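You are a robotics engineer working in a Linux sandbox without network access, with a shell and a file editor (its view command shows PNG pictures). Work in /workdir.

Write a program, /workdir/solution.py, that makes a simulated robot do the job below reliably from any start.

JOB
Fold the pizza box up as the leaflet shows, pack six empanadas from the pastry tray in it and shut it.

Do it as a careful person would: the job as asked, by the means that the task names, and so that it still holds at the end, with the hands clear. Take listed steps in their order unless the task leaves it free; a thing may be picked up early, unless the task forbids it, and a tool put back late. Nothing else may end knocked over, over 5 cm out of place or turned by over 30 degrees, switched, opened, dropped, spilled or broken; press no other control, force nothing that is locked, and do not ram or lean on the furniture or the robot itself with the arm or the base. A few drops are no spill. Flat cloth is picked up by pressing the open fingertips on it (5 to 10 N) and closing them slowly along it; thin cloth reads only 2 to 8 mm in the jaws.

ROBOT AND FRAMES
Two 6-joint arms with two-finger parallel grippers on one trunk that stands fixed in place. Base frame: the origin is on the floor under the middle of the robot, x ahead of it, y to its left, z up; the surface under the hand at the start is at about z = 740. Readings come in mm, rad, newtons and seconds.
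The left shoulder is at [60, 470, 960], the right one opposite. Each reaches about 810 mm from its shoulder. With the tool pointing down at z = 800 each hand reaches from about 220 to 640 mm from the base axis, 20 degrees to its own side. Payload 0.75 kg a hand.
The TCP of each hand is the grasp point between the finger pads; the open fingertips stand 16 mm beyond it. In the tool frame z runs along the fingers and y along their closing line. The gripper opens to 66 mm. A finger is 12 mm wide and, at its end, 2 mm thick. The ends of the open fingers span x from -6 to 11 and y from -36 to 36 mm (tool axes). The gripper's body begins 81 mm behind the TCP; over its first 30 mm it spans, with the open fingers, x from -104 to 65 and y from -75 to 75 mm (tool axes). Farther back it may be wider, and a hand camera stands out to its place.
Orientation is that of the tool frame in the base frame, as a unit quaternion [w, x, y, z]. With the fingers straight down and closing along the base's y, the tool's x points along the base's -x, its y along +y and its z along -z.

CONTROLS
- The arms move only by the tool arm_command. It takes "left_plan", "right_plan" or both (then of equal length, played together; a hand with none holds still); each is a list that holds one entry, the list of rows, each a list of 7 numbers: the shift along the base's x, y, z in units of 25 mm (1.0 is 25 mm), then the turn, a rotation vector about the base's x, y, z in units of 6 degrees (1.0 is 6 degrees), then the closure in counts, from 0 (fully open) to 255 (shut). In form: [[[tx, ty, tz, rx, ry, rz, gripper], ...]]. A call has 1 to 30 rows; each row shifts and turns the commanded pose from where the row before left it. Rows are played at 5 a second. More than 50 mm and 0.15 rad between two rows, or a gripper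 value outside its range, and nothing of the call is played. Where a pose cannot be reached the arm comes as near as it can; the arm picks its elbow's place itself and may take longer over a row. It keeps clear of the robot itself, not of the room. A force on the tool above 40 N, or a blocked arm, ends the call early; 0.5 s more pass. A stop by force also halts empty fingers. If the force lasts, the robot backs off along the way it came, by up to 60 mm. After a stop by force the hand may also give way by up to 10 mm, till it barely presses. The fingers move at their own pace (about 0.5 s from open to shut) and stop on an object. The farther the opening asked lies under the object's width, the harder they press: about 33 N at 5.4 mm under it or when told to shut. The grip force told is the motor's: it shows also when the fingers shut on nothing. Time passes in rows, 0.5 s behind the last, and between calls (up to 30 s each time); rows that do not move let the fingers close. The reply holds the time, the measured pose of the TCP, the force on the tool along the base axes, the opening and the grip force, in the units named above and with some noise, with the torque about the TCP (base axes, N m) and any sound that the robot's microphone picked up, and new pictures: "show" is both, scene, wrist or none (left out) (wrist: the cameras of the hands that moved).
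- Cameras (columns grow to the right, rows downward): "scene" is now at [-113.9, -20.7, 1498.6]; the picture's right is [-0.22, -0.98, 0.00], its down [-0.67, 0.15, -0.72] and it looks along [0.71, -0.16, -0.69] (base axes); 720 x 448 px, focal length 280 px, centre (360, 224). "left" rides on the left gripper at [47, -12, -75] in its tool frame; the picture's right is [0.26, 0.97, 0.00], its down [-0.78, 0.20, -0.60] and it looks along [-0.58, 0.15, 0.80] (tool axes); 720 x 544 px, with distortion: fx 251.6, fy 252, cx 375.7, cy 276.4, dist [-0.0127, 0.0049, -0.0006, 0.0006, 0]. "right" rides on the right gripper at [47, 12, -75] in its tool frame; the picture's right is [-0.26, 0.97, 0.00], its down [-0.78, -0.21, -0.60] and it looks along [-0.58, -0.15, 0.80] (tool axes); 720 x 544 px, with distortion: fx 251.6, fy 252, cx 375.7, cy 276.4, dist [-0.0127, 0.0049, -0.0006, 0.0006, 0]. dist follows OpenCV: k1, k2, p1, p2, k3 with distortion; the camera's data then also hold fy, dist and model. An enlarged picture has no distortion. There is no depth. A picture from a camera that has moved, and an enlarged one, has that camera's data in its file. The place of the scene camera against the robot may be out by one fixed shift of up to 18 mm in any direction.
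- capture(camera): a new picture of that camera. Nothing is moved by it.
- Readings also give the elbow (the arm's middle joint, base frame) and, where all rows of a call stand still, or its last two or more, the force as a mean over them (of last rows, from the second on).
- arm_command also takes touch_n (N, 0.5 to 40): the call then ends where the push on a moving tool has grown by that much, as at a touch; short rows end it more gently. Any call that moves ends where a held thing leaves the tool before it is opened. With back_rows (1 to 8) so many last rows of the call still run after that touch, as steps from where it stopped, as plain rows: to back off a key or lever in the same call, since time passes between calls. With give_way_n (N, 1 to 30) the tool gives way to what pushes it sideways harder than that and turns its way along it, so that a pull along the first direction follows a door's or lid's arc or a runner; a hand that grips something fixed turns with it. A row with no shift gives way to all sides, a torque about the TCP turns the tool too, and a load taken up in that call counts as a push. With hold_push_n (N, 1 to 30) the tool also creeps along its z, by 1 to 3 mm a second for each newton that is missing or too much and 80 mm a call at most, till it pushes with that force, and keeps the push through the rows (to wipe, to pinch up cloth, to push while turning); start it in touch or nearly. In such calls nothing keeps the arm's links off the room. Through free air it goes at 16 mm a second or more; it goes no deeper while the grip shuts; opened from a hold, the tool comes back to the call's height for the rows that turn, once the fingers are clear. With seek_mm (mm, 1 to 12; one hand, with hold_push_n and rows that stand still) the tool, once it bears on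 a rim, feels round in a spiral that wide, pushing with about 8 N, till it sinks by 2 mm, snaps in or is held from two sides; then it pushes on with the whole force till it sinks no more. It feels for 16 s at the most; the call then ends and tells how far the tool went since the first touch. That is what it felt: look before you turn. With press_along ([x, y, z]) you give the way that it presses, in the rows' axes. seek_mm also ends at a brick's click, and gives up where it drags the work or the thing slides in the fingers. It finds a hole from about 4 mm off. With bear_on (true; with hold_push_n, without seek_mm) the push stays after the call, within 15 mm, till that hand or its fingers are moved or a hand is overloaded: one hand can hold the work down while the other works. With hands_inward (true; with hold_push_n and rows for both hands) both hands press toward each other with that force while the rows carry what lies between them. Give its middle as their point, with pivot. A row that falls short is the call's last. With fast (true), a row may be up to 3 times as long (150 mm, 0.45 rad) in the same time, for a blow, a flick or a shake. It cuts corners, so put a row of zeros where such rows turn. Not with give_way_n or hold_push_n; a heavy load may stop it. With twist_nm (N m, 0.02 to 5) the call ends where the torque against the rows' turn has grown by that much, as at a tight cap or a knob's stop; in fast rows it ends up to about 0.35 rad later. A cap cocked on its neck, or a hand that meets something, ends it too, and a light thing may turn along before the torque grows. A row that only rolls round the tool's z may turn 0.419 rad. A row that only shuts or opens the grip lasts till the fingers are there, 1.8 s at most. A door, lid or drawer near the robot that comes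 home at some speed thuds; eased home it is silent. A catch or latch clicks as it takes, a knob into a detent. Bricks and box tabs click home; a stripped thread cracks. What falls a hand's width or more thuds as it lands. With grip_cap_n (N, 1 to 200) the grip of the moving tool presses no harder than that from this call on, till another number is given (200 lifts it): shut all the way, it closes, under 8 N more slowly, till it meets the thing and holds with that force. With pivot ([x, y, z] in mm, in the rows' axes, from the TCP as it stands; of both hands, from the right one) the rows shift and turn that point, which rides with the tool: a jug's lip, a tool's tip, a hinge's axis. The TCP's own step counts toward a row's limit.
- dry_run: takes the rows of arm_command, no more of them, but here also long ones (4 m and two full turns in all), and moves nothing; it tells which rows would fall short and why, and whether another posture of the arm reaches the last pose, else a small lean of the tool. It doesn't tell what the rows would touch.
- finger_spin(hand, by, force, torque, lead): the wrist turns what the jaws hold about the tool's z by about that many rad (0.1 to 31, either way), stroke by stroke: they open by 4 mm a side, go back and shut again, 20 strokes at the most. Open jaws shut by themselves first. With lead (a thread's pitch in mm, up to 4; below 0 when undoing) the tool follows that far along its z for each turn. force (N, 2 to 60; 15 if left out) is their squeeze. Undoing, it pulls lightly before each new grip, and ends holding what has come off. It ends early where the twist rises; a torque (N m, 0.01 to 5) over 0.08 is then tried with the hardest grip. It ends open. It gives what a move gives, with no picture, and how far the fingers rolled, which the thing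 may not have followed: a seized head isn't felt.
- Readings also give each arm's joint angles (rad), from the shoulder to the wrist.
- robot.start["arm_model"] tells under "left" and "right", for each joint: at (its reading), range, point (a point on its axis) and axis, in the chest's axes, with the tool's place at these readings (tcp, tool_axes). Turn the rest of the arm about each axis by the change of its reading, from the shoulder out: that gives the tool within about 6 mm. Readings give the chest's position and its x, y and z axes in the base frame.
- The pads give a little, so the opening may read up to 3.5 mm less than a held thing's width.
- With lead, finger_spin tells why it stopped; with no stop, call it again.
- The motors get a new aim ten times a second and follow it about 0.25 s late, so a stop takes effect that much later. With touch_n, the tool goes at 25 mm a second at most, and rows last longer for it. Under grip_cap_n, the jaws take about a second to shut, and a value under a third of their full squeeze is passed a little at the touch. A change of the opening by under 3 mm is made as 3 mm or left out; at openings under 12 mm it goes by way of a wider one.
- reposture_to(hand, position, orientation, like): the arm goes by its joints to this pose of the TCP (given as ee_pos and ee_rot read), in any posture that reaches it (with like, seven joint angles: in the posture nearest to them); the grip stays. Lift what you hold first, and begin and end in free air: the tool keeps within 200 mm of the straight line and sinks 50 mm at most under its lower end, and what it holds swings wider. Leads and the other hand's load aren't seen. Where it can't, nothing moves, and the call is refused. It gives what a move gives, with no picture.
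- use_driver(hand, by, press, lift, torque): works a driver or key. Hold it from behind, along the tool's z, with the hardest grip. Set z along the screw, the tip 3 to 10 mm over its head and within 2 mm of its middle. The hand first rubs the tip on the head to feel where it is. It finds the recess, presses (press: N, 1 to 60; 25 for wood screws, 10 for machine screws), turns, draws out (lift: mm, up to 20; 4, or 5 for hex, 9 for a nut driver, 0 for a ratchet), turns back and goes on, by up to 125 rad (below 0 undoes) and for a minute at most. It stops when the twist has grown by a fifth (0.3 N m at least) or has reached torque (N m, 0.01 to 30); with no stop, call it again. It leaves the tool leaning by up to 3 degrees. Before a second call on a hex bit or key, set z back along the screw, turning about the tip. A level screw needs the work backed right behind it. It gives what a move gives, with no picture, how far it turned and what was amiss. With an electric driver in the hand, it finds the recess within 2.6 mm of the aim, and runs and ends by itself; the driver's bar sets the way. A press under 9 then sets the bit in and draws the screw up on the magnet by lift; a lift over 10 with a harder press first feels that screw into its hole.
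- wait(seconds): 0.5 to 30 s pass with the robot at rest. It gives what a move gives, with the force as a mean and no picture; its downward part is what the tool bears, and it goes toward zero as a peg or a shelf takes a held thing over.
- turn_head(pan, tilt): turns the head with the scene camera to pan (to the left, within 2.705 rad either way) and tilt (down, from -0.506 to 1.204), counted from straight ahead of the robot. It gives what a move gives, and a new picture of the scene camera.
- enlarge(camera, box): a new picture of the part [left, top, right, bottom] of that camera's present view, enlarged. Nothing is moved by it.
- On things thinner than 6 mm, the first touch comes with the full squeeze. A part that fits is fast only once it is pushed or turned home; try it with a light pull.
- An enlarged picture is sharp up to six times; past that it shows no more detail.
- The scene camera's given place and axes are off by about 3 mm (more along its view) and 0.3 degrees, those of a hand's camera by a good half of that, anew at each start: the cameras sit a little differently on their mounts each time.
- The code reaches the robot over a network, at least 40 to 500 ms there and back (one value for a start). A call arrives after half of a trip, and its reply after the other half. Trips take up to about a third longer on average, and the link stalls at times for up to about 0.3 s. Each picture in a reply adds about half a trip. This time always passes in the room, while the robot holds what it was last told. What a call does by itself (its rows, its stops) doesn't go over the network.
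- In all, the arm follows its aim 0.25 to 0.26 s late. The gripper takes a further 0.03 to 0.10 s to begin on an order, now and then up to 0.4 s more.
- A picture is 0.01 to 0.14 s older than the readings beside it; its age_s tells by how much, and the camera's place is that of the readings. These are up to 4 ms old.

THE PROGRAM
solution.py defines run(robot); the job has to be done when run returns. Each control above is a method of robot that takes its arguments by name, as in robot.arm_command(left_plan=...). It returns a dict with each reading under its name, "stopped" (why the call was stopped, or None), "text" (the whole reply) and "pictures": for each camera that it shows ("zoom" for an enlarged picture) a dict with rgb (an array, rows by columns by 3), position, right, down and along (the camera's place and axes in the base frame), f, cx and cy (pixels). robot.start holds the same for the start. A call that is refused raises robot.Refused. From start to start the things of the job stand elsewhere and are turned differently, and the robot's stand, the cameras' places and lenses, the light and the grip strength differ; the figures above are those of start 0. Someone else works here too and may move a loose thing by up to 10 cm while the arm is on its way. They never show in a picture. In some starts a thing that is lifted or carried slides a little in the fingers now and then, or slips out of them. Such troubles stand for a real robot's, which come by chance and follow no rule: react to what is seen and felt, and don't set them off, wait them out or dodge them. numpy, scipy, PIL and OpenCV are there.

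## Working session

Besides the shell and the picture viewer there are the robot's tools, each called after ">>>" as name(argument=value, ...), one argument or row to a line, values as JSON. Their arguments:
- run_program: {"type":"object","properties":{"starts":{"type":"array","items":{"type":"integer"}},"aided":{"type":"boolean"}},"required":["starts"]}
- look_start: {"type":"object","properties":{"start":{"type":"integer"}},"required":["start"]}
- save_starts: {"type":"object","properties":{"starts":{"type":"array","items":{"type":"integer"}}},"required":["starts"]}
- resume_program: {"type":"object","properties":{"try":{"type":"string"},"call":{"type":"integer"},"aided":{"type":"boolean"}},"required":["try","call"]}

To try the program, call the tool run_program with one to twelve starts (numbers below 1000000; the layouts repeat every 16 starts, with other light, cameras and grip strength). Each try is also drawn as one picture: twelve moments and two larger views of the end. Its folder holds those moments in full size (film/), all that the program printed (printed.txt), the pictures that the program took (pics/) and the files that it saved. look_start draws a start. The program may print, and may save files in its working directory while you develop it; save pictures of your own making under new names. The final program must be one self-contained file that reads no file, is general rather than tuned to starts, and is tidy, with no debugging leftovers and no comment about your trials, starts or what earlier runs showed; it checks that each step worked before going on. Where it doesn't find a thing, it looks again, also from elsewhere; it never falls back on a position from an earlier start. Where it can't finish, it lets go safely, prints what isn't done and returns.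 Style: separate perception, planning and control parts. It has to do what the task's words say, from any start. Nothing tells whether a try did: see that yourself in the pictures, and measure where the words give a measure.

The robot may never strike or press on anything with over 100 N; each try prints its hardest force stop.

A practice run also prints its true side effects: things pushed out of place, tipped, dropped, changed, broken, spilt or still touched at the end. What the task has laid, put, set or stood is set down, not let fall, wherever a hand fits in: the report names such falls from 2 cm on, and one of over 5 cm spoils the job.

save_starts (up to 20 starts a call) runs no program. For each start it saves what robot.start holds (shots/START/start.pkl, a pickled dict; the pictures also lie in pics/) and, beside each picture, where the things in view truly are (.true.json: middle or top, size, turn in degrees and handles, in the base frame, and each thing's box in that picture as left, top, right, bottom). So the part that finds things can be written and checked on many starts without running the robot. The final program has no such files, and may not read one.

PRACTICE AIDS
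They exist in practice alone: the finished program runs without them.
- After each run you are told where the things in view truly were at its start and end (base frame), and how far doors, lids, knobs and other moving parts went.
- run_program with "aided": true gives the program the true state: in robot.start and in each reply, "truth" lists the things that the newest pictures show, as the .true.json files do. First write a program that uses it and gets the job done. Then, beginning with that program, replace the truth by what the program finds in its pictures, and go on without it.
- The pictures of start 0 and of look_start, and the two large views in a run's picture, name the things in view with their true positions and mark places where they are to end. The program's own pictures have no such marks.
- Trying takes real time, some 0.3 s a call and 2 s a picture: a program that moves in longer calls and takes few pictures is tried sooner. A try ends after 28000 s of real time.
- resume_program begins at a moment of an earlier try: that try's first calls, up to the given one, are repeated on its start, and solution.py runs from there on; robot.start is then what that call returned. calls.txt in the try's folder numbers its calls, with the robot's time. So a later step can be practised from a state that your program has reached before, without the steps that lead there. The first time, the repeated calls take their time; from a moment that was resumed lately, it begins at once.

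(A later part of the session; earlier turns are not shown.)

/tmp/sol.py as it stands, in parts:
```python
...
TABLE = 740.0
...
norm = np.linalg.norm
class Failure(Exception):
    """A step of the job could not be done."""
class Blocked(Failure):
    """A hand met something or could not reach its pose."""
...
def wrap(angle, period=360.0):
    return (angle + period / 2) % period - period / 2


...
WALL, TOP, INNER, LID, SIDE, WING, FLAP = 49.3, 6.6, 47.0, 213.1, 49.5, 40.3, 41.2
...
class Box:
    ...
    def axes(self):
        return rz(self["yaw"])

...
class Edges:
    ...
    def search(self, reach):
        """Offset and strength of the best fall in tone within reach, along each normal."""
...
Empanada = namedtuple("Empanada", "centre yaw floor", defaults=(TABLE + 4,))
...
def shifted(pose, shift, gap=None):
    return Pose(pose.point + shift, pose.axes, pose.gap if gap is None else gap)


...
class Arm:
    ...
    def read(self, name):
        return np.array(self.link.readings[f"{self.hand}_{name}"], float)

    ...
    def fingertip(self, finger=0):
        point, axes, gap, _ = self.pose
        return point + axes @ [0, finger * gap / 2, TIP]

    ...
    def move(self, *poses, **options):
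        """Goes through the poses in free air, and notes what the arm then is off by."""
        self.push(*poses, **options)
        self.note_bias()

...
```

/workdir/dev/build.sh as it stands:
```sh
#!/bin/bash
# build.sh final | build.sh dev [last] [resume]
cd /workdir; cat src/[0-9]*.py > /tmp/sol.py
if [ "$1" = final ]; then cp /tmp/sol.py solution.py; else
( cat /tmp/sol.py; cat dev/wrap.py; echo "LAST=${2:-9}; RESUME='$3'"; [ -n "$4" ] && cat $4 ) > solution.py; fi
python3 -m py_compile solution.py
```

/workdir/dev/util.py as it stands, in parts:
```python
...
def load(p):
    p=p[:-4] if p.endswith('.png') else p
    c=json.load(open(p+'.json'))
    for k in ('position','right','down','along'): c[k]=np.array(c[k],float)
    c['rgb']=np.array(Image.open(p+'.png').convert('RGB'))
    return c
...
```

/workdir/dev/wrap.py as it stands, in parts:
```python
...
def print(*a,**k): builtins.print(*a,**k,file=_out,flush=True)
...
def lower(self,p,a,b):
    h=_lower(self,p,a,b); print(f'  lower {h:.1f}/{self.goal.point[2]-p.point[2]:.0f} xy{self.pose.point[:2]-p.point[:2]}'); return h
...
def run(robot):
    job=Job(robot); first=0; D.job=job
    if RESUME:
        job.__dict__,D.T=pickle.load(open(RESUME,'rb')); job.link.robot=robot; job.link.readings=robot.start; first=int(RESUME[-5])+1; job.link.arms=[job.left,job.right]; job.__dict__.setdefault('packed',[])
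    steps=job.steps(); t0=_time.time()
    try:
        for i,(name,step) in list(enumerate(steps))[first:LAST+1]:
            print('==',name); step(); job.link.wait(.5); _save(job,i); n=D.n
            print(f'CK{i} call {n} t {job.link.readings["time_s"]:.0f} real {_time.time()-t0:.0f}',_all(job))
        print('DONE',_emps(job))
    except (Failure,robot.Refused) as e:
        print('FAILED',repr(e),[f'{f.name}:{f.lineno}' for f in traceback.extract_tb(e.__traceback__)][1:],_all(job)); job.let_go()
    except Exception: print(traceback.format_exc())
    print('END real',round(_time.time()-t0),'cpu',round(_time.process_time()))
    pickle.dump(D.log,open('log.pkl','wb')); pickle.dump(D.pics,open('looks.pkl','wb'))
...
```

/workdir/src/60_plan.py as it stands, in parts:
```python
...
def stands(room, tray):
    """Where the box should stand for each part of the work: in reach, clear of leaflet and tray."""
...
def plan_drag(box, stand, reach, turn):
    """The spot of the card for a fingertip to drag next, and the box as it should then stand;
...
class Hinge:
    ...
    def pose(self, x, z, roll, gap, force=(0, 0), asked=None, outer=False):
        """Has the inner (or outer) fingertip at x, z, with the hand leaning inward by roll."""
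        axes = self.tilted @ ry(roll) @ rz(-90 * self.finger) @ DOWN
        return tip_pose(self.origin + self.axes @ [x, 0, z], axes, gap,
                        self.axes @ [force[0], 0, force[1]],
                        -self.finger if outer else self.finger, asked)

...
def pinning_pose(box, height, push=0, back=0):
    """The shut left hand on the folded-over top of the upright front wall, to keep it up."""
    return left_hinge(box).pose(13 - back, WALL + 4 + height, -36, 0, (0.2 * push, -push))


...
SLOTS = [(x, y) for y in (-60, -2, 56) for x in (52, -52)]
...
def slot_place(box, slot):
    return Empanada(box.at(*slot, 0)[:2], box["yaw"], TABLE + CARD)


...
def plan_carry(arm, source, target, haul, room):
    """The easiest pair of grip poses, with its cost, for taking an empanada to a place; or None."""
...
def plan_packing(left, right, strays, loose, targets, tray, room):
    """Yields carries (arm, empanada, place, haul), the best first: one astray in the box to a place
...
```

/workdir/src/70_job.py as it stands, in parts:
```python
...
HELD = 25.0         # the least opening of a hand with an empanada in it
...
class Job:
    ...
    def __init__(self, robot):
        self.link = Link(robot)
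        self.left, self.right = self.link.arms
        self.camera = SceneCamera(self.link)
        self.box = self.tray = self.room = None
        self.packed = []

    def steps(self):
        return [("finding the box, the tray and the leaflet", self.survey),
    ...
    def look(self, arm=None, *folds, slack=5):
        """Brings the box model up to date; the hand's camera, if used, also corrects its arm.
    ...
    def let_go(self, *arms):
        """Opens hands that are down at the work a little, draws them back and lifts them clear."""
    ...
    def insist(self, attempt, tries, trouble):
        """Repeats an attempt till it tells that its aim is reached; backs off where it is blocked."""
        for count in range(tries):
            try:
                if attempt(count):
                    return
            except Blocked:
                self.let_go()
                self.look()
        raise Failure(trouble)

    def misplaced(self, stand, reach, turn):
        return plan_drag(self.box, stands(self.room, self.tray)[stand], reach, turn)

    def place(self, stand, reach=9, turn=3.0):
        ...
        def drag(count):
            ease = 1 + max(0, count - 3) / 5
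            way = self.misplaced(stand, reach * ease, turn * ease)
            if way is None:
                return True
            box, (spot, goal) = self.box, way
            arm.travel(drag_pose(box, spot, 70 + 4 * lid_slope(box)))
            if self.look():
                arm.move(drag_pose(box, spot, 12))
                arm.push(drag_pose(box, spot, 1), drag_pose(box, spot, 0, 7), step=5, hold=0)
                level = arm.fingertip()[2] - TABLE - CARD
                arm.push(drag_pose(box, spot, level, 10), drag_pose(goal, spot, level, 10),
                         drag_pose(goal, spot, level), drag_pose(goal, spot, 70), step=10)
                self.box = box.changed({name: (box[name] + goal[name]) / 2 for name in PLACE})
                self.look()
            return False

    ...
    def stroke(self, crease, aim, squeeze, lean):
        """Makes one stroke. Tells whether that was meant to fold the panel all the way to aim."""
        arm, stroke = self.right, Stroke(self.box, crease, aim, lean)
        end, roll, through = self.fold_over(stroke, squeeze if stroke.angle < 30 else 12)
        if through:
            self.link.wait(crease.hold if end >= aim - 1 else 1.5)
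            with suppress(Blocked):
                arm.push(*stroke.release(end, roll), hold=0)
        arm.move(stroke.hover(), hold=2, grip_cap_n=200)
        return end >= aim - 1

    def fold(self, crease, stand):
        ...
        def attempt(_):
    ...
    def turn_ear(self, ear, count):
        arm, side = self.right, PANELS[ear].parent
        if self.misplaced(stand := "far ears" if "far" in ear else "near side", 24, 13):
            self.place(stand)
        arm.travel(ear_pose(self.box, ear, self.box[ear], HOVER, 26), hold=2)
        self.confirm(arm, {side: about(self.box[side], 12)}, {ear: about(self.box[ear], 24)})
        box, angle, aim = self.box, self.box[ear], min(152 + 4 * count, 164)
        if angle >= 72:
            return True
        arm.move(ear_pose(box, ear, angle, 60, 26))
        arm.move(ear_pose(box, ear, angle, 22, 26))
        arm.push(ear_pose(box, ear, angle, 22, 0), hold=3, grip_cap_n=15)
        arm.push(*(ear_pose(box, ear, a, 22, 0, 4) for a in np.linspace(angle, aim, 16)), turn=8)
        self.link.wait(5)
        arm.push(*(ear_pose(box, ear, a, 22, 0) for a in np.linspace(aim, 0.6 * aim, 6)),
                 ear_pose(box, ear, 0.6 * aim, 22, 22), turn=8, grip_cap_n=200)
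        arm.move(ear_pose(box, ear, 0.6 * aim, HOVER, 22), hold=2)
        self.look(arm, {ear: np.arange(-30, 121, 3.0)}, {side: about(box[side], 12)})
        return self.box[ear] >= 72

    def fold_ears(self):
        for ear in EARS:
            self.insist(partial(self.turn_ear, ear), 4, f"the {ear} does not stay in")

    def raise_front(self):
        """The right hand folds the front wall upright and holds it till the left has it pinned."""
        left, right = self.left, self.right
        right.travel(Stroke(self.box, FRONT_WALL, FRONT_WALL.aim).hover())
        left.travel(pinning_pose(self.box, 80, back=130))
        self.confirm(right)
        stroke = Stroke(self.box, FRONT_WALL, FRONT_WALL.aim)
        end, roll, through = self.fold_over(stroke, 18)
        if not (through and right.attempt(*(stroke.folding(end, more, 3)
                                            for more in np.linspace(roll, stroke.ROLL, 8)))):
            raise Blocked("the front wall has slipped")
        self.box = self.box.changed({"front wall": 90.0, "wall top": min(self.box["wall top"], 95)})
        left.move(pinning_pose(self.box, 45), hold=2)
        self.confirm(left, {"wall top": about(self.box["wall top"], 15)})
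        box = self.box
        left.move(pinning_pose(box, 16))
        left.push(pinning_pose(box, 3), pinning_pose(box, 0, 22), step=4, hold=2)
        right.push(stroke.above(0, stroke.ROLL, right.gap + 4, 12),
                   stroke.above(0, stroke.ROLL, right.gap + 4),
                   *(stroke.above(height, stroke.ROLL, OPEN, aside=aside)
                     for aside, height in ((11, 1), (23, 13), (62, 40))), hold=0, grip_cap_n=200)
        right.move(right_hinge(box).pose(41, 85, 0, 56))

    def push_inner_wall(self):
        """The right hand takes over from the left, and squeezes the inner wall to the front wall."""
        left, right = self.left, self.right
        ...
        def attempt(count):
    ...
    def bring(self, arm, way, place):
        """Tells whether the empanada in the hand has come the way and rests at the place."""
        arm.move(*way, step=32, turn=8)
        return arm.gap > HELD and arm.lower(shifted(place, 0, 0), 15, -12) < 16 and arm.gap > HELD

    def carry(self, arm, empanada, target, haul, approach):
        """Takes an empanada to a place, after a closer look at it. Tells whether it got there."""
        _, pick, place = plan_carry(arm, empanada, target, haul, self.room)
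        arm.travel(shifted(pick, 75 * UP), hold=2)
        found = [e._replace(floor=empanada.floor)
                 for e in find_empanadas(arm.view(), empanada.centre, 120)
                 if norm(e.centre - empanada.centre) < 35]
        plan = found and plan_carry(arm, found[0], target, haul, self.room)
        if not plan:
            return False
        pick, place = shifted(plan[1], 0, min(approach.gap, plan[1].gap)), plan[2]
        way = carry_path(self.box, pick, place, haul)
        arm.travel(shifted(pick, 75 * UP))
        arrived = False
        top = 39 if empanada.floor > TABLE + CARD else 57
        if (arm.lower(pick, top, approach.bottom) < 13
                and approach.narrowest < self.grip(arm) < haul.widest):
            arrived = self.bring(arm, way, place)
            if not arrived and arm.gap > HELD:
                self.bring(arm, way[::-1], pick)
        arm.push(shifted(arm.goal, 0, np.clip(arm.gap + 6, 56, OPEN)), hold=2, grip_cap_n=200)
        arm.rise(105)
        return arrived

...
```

View /workdir/v/s.png

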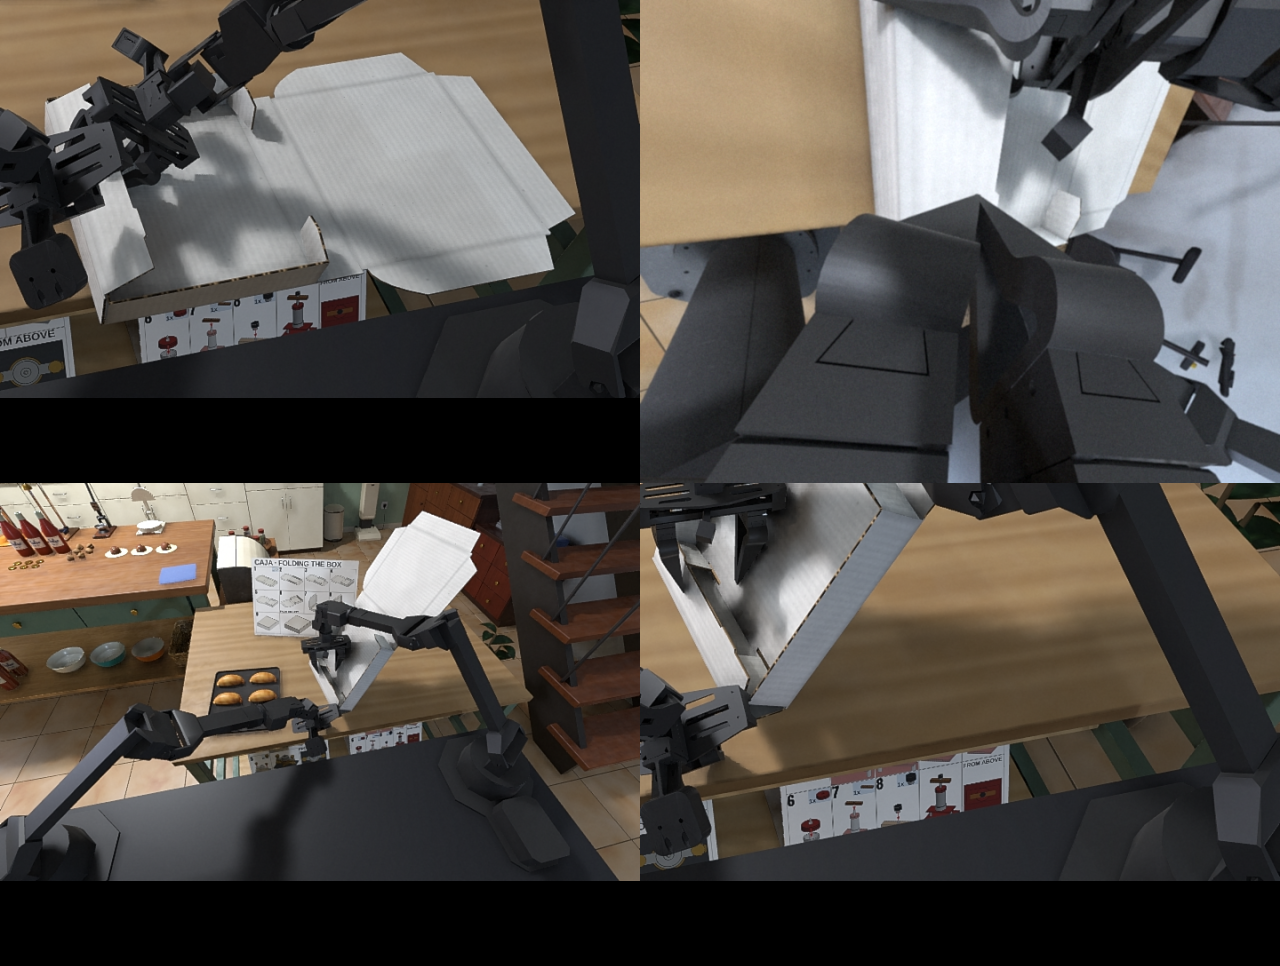

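```bash
cd /workdir/dev; python3 - <<'E'
from rp import *
import re
for run in sorted(glob.glob('/workdir/runs/094_start*'))+sorted(glob.glob('/workdir/runs/081_start*')):
    try: log=pickle.load(open(run+'/log.pkl','rb'))
    except: continue
    L=open(run+'/out.txt').read().split('\n')
    for i,l in enumerate(L):
        if l.startswith('  raised'):
            j=max(k for k in range(i) if 'look#' in L[k]); n=int(re.search(r'look#(\d+)',L[j])[1])
            r=[log[n+k][2] for k in range(4)]
            if 'left_ee_pos' not in r[3]: continue
            p=[np.array(x['left_ee_pos']) for x in r]; f=[np.array(x['left_force']).round().astype(int) for x in r]
            print(run[-11:],L[j].split()[-1],'dL',*[(q-p[0])[1:].round().astype(int) for q in p[1:]],'F',*[x[1:] for x in f],'R',np.array(r[2]['right_force']).round().astype(int)[1:],r[0]['right_finger_gap'],re.findall(r'(?:fw|wt|iw)=\S+',l))
E
```

```text
094_start34 wt=57/60 dL [  3 -16] [  3 -17] [  3 -17] F [-2  2] [-11  20] [-6 23] [-7 23] R [ 1 -3] 52.3 ['fw=86', 'iw=5', 'wt=96']
094_start35 WRONG dL [-2 -6] [  1 -14] [  1 -14] F [4 1] [-6 26] [-1 19] [-2 19] R [ 0 -4] 54.5 ['fw=88', 'iw=11', 'wt=98']
094_start36 wt=62/59 dL [  2 -16] [ 19 -66] [ 19 -66] F [-1  1] [-10  19] [1 9] [1 5] R [ 1 -5] 51.3 ['fw=58', 'iw=6', 'wt=101']
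094_start38 wt=65/58 dL [  1 -16] [ 17 -66] [ 17 -65] F [-2  2] [ 2 20] [ 3 12] [ 1 10] R [ 1 -3] 50.4 ['fw=39', 'iw=5', 'wt=63']
094_start38 wt=60/60 dL [  1 -16] [  1 -18] [  1 -18] F [2 2] [-8 18] [-1 21] [-1 25] R [ 2 -2] 50.4 ['fw=89', 'iw=6', 'wt=96']
094_start40 WRONG dL [  0 -16] [  3 -20] [  3 -20] F [-3  2] [-9 21] [-1 22] [-1 21] R [ 2 -4] 48.6 ['fw=87', 'iw=29', 'wt=89']
094_start41 wt=59/57 dL [  0 -17] [  0 -17] [  0 -17] F [-2  1] [-7 22] [-4 24] [-5 24] R [ 1 -3] 51.5 ['fw=87', 'iw=6', 'wt=96']
094_start42 wt=63/58 dL [  1 -17] [  1 -18] [  1 -18] F [-1  2] [-9 19] [-2 22] [-3 22] R [ 2 -3] 52.9 ['fw=90', 'iw=1', 'wt=97']
094_start43 WRONG dL [ -1 -15] [  1 -17] [  1 -17] F [-2  2] [-8 19] [-1 22] [-3 21] R [ 2 -4] 49.6 ['fw=88', 'iw=11', 'wt=97']
094_start44 wt=62/56 dL [  2 -19] [  2 -20] [  2 -20] F [-1  1] [-12  18] [-3 23] [-5 23] R [ 1 -3] 51.6 ['fw=88', 'iw=13', 'wt=98']
094_start46 wt=59/59 dL [  1 -15] [  1 -15] [  1 -15] F [0 2] [-8 22] [-4 24] [-10  21] R [ 2 -4] 51.1 ['fw=86', 'iw=6', 'wt=97']
094_start47 wt=62/59 dL [  1 -16] [  2 -17] [  2 -17] F [0 1] [-8 19] [-1 24] [-3 23] R [ 2 -3] 52.3 ['fw=88', 'iw=3', 'wt=97']
081_start16 ] dL [0 0] [-37  18] [-44 -13] F [0 1] [-2  2] [6 0] [5 2] R [ 1 23] 0.0 ['iw=4', 'wt=37']
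081_start16 -1.2] dL [0 0] [3 0] [-15 -30] F [0 1] [-1  2] [-5 -2] [5 1] R [ 2 23] 0.0 ['iw=4', 'wt=39']
081_start16 0.3] dL [0 0] [ 4 -4] [-15 -30] F [-1  1] [-1  3] [-2  0] [3 2] R [-1 26] 0.0 ['iw=4', 'wt=41']
081_start16 0.5] dL [0 0] [ 7 -9] [-17 -24] F [-1  4] [0 2] [-2  0] [5 1] R [-2 24] 0.0 ['iw=4', 'wt=41']
081_start16 0.3] dL [0 0] [ 1 -1] [-23 -33] F [-2  2] [-1  1] [-4 -1] [5 2] R [ 4 21] 0.0 ['iw=4', 'wt=42']
081_start16 -0.1] dL [0 0] [2 0] [-17 -26] F [-1  1] [-1  2] [-4 -2] [6 2] R [-2 28] 0.0 ['iw=4', 'wt=42']
081_start16 0.1] dL [0 0] [ 1 -1] [-21 -26] F [0 2] [-1  2] [-2  0] [6 2] R [-1 26] 0.0 ['iw=4', 'wt=42']
081_start16 -0.1] dL [0 0] [-16  10] [-37 -16] F [-2  1] [-1  1] [6 1] [6 2] R [ 0 26] 0.0 ['iw=4', 'wt=42']
081_start16 0.5] dL [0 0] [ 2 -3] [-17 -25] F [-1  2] [-1  3] [-1  2] [4 2] R [ 3 20] 0.0 ['iw=4', 'wt=42']
081_start17 0.6] dL [0 0] [-3 -1] [-26 -22] F [-2  1] [-1  1] [5 0] [5 2] R [ 0 25] 0.0 ['fw=87', 'iw=16', 'wt=95']
081_start18 2.8] dL [0 0] [-37  16] [-44 -11] F [-1  2] [-2  3] [7 1] [6 2] R [-2 25] 0.0 ['iw=-2', 'wt=40']
081_start18 0.1] dL [0 0] [-39  25] [-46  -4] F [-2  1] [-1  2] [7 1] [6 2] R [ 2 23] 0.0 ['iw=-2', 'wt=40']
081_start18 0.5] dL [0 0] [-37  26] [-44  -4] F [-2  1] [-1  1] [7 0] [6 2] R [ 0 20] 0.0 ['iw=-2', 'wt=40']
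081_start18 -0.2] dL [0 0] [-36  18] [-42 -10] F [-2  2] [-2  2] [6 0] [7 3] R [ 0 21] 0.0 ['iw=-2', 'wt=40']
081_start18 -0.1] dL [0 0] [-39  21] [-44  -6] F [-2  2] [-3  2] [7 1] [6 2] R [ 0 21] 0.0 ['iw=-2', 'wt=40']
081_start18 -0.3] dL [0 0] [-37  23] [-46  -4] F [-2  3] [-2  1] [7 0] [6 2] R [ 1 17] 0.0 ['iw=-2', 'wt=40']
081_start18 -0.5] dL [0 0] [-38  25] [-44  -4] F [-2  3] [-2  1] [7 0] [5 3] R [ 2 21] 0.0 ['iw=-2', 'wt=40']
081_start18 -0.6] dL [0 0] [-37  19] [-47  -8] F [-1  2] [-2  2] [6 1] [6 2] R [ 2 23] 0.0 ['iw=-2', 'wt=40']
081_start20 0.5] dL [0 0] [ 2 -3] [-20 -21] F [-1  1] [-2  2] [-1  1] [5 2] R [-2 27] 0.0 ['fw=84', 'iw=16', 'wt=92']
081_start22 1.3] dL [0 0] [ 2 -3] [-20 -23] F [-1  1] [0 2] [-1  2] [4 2] R [ 1 22] 0.0 ['fw=86', 'iw=23', 'wt=88']
081_start23 0.1] dL [0 0] [-4  2] [-24 -18] F [1 2] [0 3] [4 2] [5 2] R [ 1 24] 0.0 ['fw=87', 'iw=34', 'wt=77']
081_start25 0.1] dL [0 0] [-3  2] [-24 -20] F [-1  2] [-1  2] [4 2] [5 2] R [ 1 24] 0.0 ['wt=42']
081_start25 -0.5] dL [0 0] [4 0] [-17 -26] F [-2  2] [-2  1] [-5 -3] [4 2] R [ 0 23] 0.0 ['wt=43']
081_start25 0.2] dL [0 0] [-18  13] [-30 -14] F [-1  2] [-1  2] [6 1] [4 2] R [ 2 21] 0.0 ['wt=43']
081_start25 0.1] dL [0 0] [ 5 -5] [-17 -26] F [-1  2] [-1  3] [-3  0] [5 3] R [ 0 25] 0.0 ['wt=43']
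081_start25 ] dL [0 0] [ 3 -3] [-19 -25] F [-1  2] [-1  2] [-2 -1] [5 2] R [ 0 24] 0.0 ['wt=43']
081_start25 -0.2] dL [0 0] [ 5 -6] [-18 -24] F [-1  2] [-1  2] [-6 -2] [4 2] R [ 1 20] 0.0 ['wt=44']
081_start25 -0.4] dL [0 0] [ 4 -2] [-17 -23] F [-1  1] [-1  1] [-6 -2] [6 1] R [ 2 24] 0.0 ['wt=44']
081_start25 0.5] dL [0 0] [ 1 -1] [-20 -25] F [-1  2] [-1  2] [-2  0] [6 2] R [ 1 22] 0.0 ['wt=44']
081_start25 -0.2] dL [0 0] [ 5 -1] [-16 -24] F [-1  2] [-1  1] [-4 -2] [5 1] R [ 0 26] 0.0 ['wt=45']
081_start26 0.3] dL [0 0] [ 0 -1] [-21 -22] F [0 2] [0 1] [0 2] [5 2] R [ 1 22] 0.0 ['fw=85', 'iw=12', 'wt=94']
081_start26 -0.7] dL [0 0] [-64 -40] [-72 -39] F [-1  2] [-2  2] [7 5] [7 4] R [ 0 20] 0.0 ['fw=1', 'fw=73', 'iw=22', 'wt=88']
081_start26 -0.3] dL [0 0] [-61 -38] [-70 -37] F [-1  2] [-2  1] [8 4] [9 4] R [ 0 23] 0.0 ['fw=1', 'fw=75', 'iw=24', 'wt=87']
081_start26 0.3] dL [0 0] [-65 -38] [-71 -37] F [-1  1] [0 2] [7 5] [9 3] R [ 1 20] 0.0 ['fw=1', 'fw=46', 'iw=22', 'wt=93']
081_start26 -3.3] dL [0 0] [-66 -39] [-75 -38] F [-1  3] [-1  2] [7 6] [10  3] R [ 0 18] 0.0 ['fw=1', 'fw=68', 'iw=24', 'wt=87']
081_start26 0.9] dL [0 0] [-62 -41] [-69 -41] F [-1  2] [-2  2] [8 5] [8 3] R [-1 23] 0.0 ['fw=1', 'fw=76', 'iw=25', 'wt=86']
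081_start26 0.7] dL [0 0] [-67 -40] [-72 -40] F [-1  0] [-2  2] [8 5] [9 4] R [ 4 19] 0.0 ['fw=1', 'fw=72', 'iw=25', 'wt=86']
081_start26 0.2] dL [0 0] [-63 -39] [-70 -38] F [-2  2] [-2  2] [5 6] [3 3] R [ 1 19] 0.0 ['fw=68', 'iw=25', 'wt=87']
081_start26 -0.3] dL [0 0] [-65 -39] [-72 -39] F [-1  2] [-2  2] [7 5] [8 3] R [ 2 20] 0.0 ['fw=77', 'iw=24', 'wt=87']
081_start27 0.8] dL [0 0] [-8  7] [-26 -18] F [0 3] [0 1] [4 1] [5 3] R [ 2 23] 0.0 ['fw=73', 'iw=39', 'wt=76']
081_start27 -2.3] dL [0 0] [-66 -35] [-74 -35] F [-1  2] [-1  2] [7 6] [8 2] R [ 0 19] 0.0 ['fw=71', 'iw=43', 'wt=73']
081_start27 0.5] dL [0 0] [-61 -38] [-67 -38] F [0 2] [0 1] [6 6] [8 4] R [ 1 19] 0.0 ['fw=72', 'iw=44', 'wt=72']
081_start27 -0.4] dL [0 0] [-66 -35] [-75 -36] F [-1  2] [0 2] [6 6] [5 4] R [-1 24] 0.0 ['fw=72', 'iw=46', 'wt=71']
081_start27 0.8] dL [0 0] [-64 -37] [-70 -37] F [-1  3] [-1  2] [6 4] [4 3] R [ 0 23] 0.0 ['fw=71', 'iw=46', 'wt=71']
081_start27 -3.5] dL [0 0] [-73 -37] [-77 -35] F [0 2] [0 1] [8 5] [6 3] R [-1 22] 0.0 ['fw=92', 'iw=24', 'wt=57']
081_start27 ] dL [0 0] [-64 -38] [-72 -38] F [0 2] [0 1] [7 5] [8 4] R [-1 28] 0.0 ['fw=72', 'iw=50', 'wt=68']
081_start27 0.1] dL [0 0] [-68 -39] [-73 -38] F [0 1] [-2  2] [7 5] [6 4] R [-1 21] 0.0 ['fw=71', 'iw=51', 'wt=67']
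081_start27 -0.3] dL [0 0] [-66 -38] [-72 -38] F [-2  2] [0 2] [7 5] [8 3] R [ 1 21] 0.0 ['fw=74', 'iw=50', 'wt=68']
081_start28 1.3] dL [0 0] [-1  1] [-22 -22] F [-1  1] [-1  2] [4 1] [5 2] R [ 3 20] 0.0 ['iw=-2', 'wt=41']
081_start28 -0.6] dL [0 0] [-16  10] [-32 -16] F [0 2] [-1  2] [5 1] [5 2] R [ 1 24] 0.0 ['iw=-2', 'wt=41']
081_start28 -0.4] dL [0 0] [-18  13] [-31 -14] F [0 2] [0 2] [5 0] [5 2] R [ 2 22] 0.0 ['iw=-2', 'wt=41']
081_start28 -0.1] dL [0 0] [-15  10] [-30 -17] F [-1  2] [-1  2] [6 0] [5 2] R [ 3 21] 0.0 ['iw=-2', 'wt=41']
081_start28 ] dL [0 0] [-17  16] [-31 -13] F [-1  2] [-1  1] [6 1] [5 2] R [ 1 18] 0.0 ['iw=-2', 'wt=41']
081_start28 ] dL [0 0] [-19  12] [-33 -15] F [0 1] [0 2] [5 1] [5 3] R [ 2 19] 0.0 ['iw=-2', 'wt=41']
081_start28 -0.3] dL [0 0] [-3  0] [-24 -21] F [-1  3] [-1  2] [4 1] [6 2] R [ 1 19] 0.0 ['iw=-2', 'wt=41']
081_start28 0.2] dL [0 0] [-21  13] [-34 -13] F [-2  2] [-2  3] [6 1] [4 2] R [ 2 22] 0.0 ['iw=-2', 'wt=41']
081_start28 -0.1] dL [0 0] [-20  14] [-35 -14] F [-1  2] [-2  2] [5 1] [5 2] R [ 1 21] 0.0 ['iw=-2', 'wt=41']
081_start29 -0.7] dL [0 0] [-1  0] [-23 -14] F [-1  1] [-1  2] [4 1] [5 2] R [ 1 18] 0.0 ['fw=2', 'iw=8', 'wt=36']
081_start29 0.5] dL [0 0] [ 3 -5] [-18 -22] F [-1  1] [-2  2] [-5 -2] [5 2] R [ 1 18] 0.0 ['fw=1', 'iw=8', 'wt=36']
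081_start29 0.1] dL [0 0] [2 2] [-16 -25] F [-1  2] [-2  1] [-6 -3] [6 2] R [ 2 19] 0.0 ['fw=1', 'iw=8', 'wt=41']
081_start29 0.2] dL [0 0] [0 0] [-22 -22] F [-2  1] [-1  2] [ 2 -2] [5 2] R [ 2 19] 0.0 ['fw=2', 'iw=8', 'wt=41']
081_start29 -0.1] dL [0 0] [0 3] [-21 -22] F [-2  2] [-1  2] [ 1 -3] [5 2] R [ 3 20] 0.0 ['fw=1', 'iw=8', 'wt=42']
081_start29 ] dL [0 0] [-35  27] [-43  -2] F [-2  2] [-2  2] [7 1] [6 1] R [ 2 17] 0.0 ['fw=3', 'iw=8', 'wt=41']
081_start29 0.1] dL [0 0] [ 0 -1] [-22 -21] F [-2  3] [0 2] [ 2 -2] [5 1] R [ 2 15] 0.0 ['iw=8', 'wt=44']
081_start29 0.2] dL [0 0] [-36  26] [-45  -2] F [-2  3] [-2  3] [6 0] [4 1] R [ 0 18] 0.0 ['fw=2', 'iw=8', 'wt=43']
081_start29 0.6] dL [0 0] [-38  26] [-44  -3] F [-2  2] [-2  2] [6 0] [4 2] R [ 2 14] 0.0 ['fw=2', 'iw=8', 'wt=41']
081_start30 0.6] dL [0 0] [-2  1] [-18 -25] F [-1  1] [-2  2] [1 2] [6 0] R [ 0 22] 0.0 ['fw=86', 'iw=15', 'wt=94']
```

```bash
cd /workdir; python3 - <<'E'
import sys; sys.path.insert(0,'dev'); from ed import *
sub('p','pose(13 - back, WALL + 4 + height, -36, 0, (0.2 * push, -push))','pose(14.5 - back, WALL + 4 + height, -36, 0, (0.3 * push, -push))')
sub('j','''for aside, height in ((11, 1), (23, 13), (62, 40))), hold=0, grip_cap_n=200)
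''','''for aside, height in ((11, 1), (23, 13), (62, 40))), hold=0, grip_cap_n=200)
        if left.fingertip()[2] < TABLE + WALL - 15:
            self.let_go(left)
            raise Blocked("the front wall has sprung back")
''')
sub('j','''        self.packed = []

    def steps''','''        self.packed, self.blocked = [], False

    def steps''')
sub('j','''            try:
                if attempt(count):
                    return
            except Blocked:
                self.let_go()
                self.look()
        raise Failure(trouble)
''','''            try:
                done, self.blocked = attempt(count), False
            except Blocked:
                done, self.blocked = False, True
                self.let_go()
                self.look()
            if done:
                return
        raise Failure(trouble)
''')
sub('j','''    def misplaced(self, stand, reach, turn):
        return plan_drag(self.box, stands(self.room, self.tray)[stand], reach, turn)
''','''    def way_to(self, stand, reach, turn):
        return plan_drag(self.box, stands(self.room, self.tray)[stand], reach, turn)

    def misplaced(self, stand, reach, turn):
        """Whether the box has strayed too far; less will do where a hand has just been blocked."""
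        return self.way_to(stand, *((10, 4) if self.blocked else (reach, turn))) is not None
''')
sub('j','way = self.misplaced(stand, reach * ease, turn * ease)','way = self.way_to(stand, reach * ease, turn * ease)')
sub('j','''        if self.misplaced(stand := "far ears" if "far" in ear else "near side", 24, 13):
''','''        stand, turn = ("far ears", 13) if "far" in ear else ("near side", 8)
        if self.misplaced(stand, 24, turn):
''')
sub('j','partial(self.turn_ear, ear), 4,','partial(self.turn_ear, ear), 6,')
sub('j','''        arm.move(*way, step=32, turn=8)
        return arm.gap > HELD and arm.lower(shifted(place, 0, 0), 15, -12) < 16 and arm.gap > HELD
''','''        with suppress(Blocked):
            arm.move(*way, step=32, turn=8)
            return arm.gap > HELD and arm.lower(shifted(place, 0, 0), 15, -12) < 16 and arm.gap > HELD
        return False
''')
sub('j','''                self.bring(arm, way[::-1], pick)
''','''                reached = np.argmin([norm(pose.point - arm.goal.point) for pose in way])
                self.bring(arm, way[reached::-1], pick)
''')
E
sed -i "s/job.__dict__.setdefault('packed',\[\])/job.__dict__.setdefault('packed',[]); job.__dict__.setdefault('blocked',False)/" dev/wrap.py
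cd dev; python3 - <<'E'
from rp import *
J,T=pickle.load(open('../runs/094_start43/ck6.pkl','rb'))
L,R=J['left'],J['right']; room=J['room']; box=J['box']
for e in (Empanada(np.array([589.,56]),85),Empanada(np.array([604.,52]),79),Empanada(np.array([610.,40]),95),Empanada(np.array([430.,98]),90),Empanada(np.array([420.,50]),90)):
    t=time.time(); P=list(plan_packing(L,R,[],[e],[slot_place(box,SLOTS[-1])],J['tray'],room)); t=time.time()-t
    for arm,_,spot,haul in P:
        c,pick,place=plan_carry(arm,e,spot,haul,room)
        print(e.centre,arm.hand,spot.centre,round(spot.yaw),haul.lift,'cost',round(c),'z',np.degrees(np.arcsin(pick.axes[:2,2])),'tilt',round(np.degrees(np.arcsin(pick.axes[2,1]))),'skew',round(wrap(np.degrees(np.arctan2(pick.axes[1,1],pick.axes[0,1]))-90-e.yaw,180)),round(t,1))
    if not P: print(e,'none')
E
```

```text
[589.  56.] left [421.8  60.5] 88 14.0 cost 88 z [  9.9 -30.1] tilt 0 skew 24 0.7
[604.  52.] left [421.8  60.5] 88 14.0 cost 126 z [ 13.5 -33.1] tilt 5 skew 28 0.9
[610.  40.] left [421.8  60.5] 88 14.0 cost 126 z [ 22.  -27.4] tilt 5 skew 28 0.9
[430.  98.] right [ 357.2 -155.7] 1 44.0 cost 60 z [ 0. 32.] tilt 0 skew 0 0.2
[430.  98.] left [421.8  60.5] 88 14.0 cost 7 z [0. 0.] tilt 0 skew 0 0.2
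[420.  50.] right [ 357.2 -155.7] 1 44.0 cost 41 z [ 0. 16.] tilt 0 skew 0 0.2
[420.  50.] left [421.8  60.5] 88 14.0 cost 6 z [0. 0.] tilt 0 skew 0 0.2
```

```bash
cd /workdir; rm -rf src_100; cp -r src src_100; bash dev/build.sh dev 8; python3 -m pyflakes solution.py 2>/dev/null | head; python3 -c "import ast;ast.parse(open('solution.py').read())"
```

```text
(no output)
```

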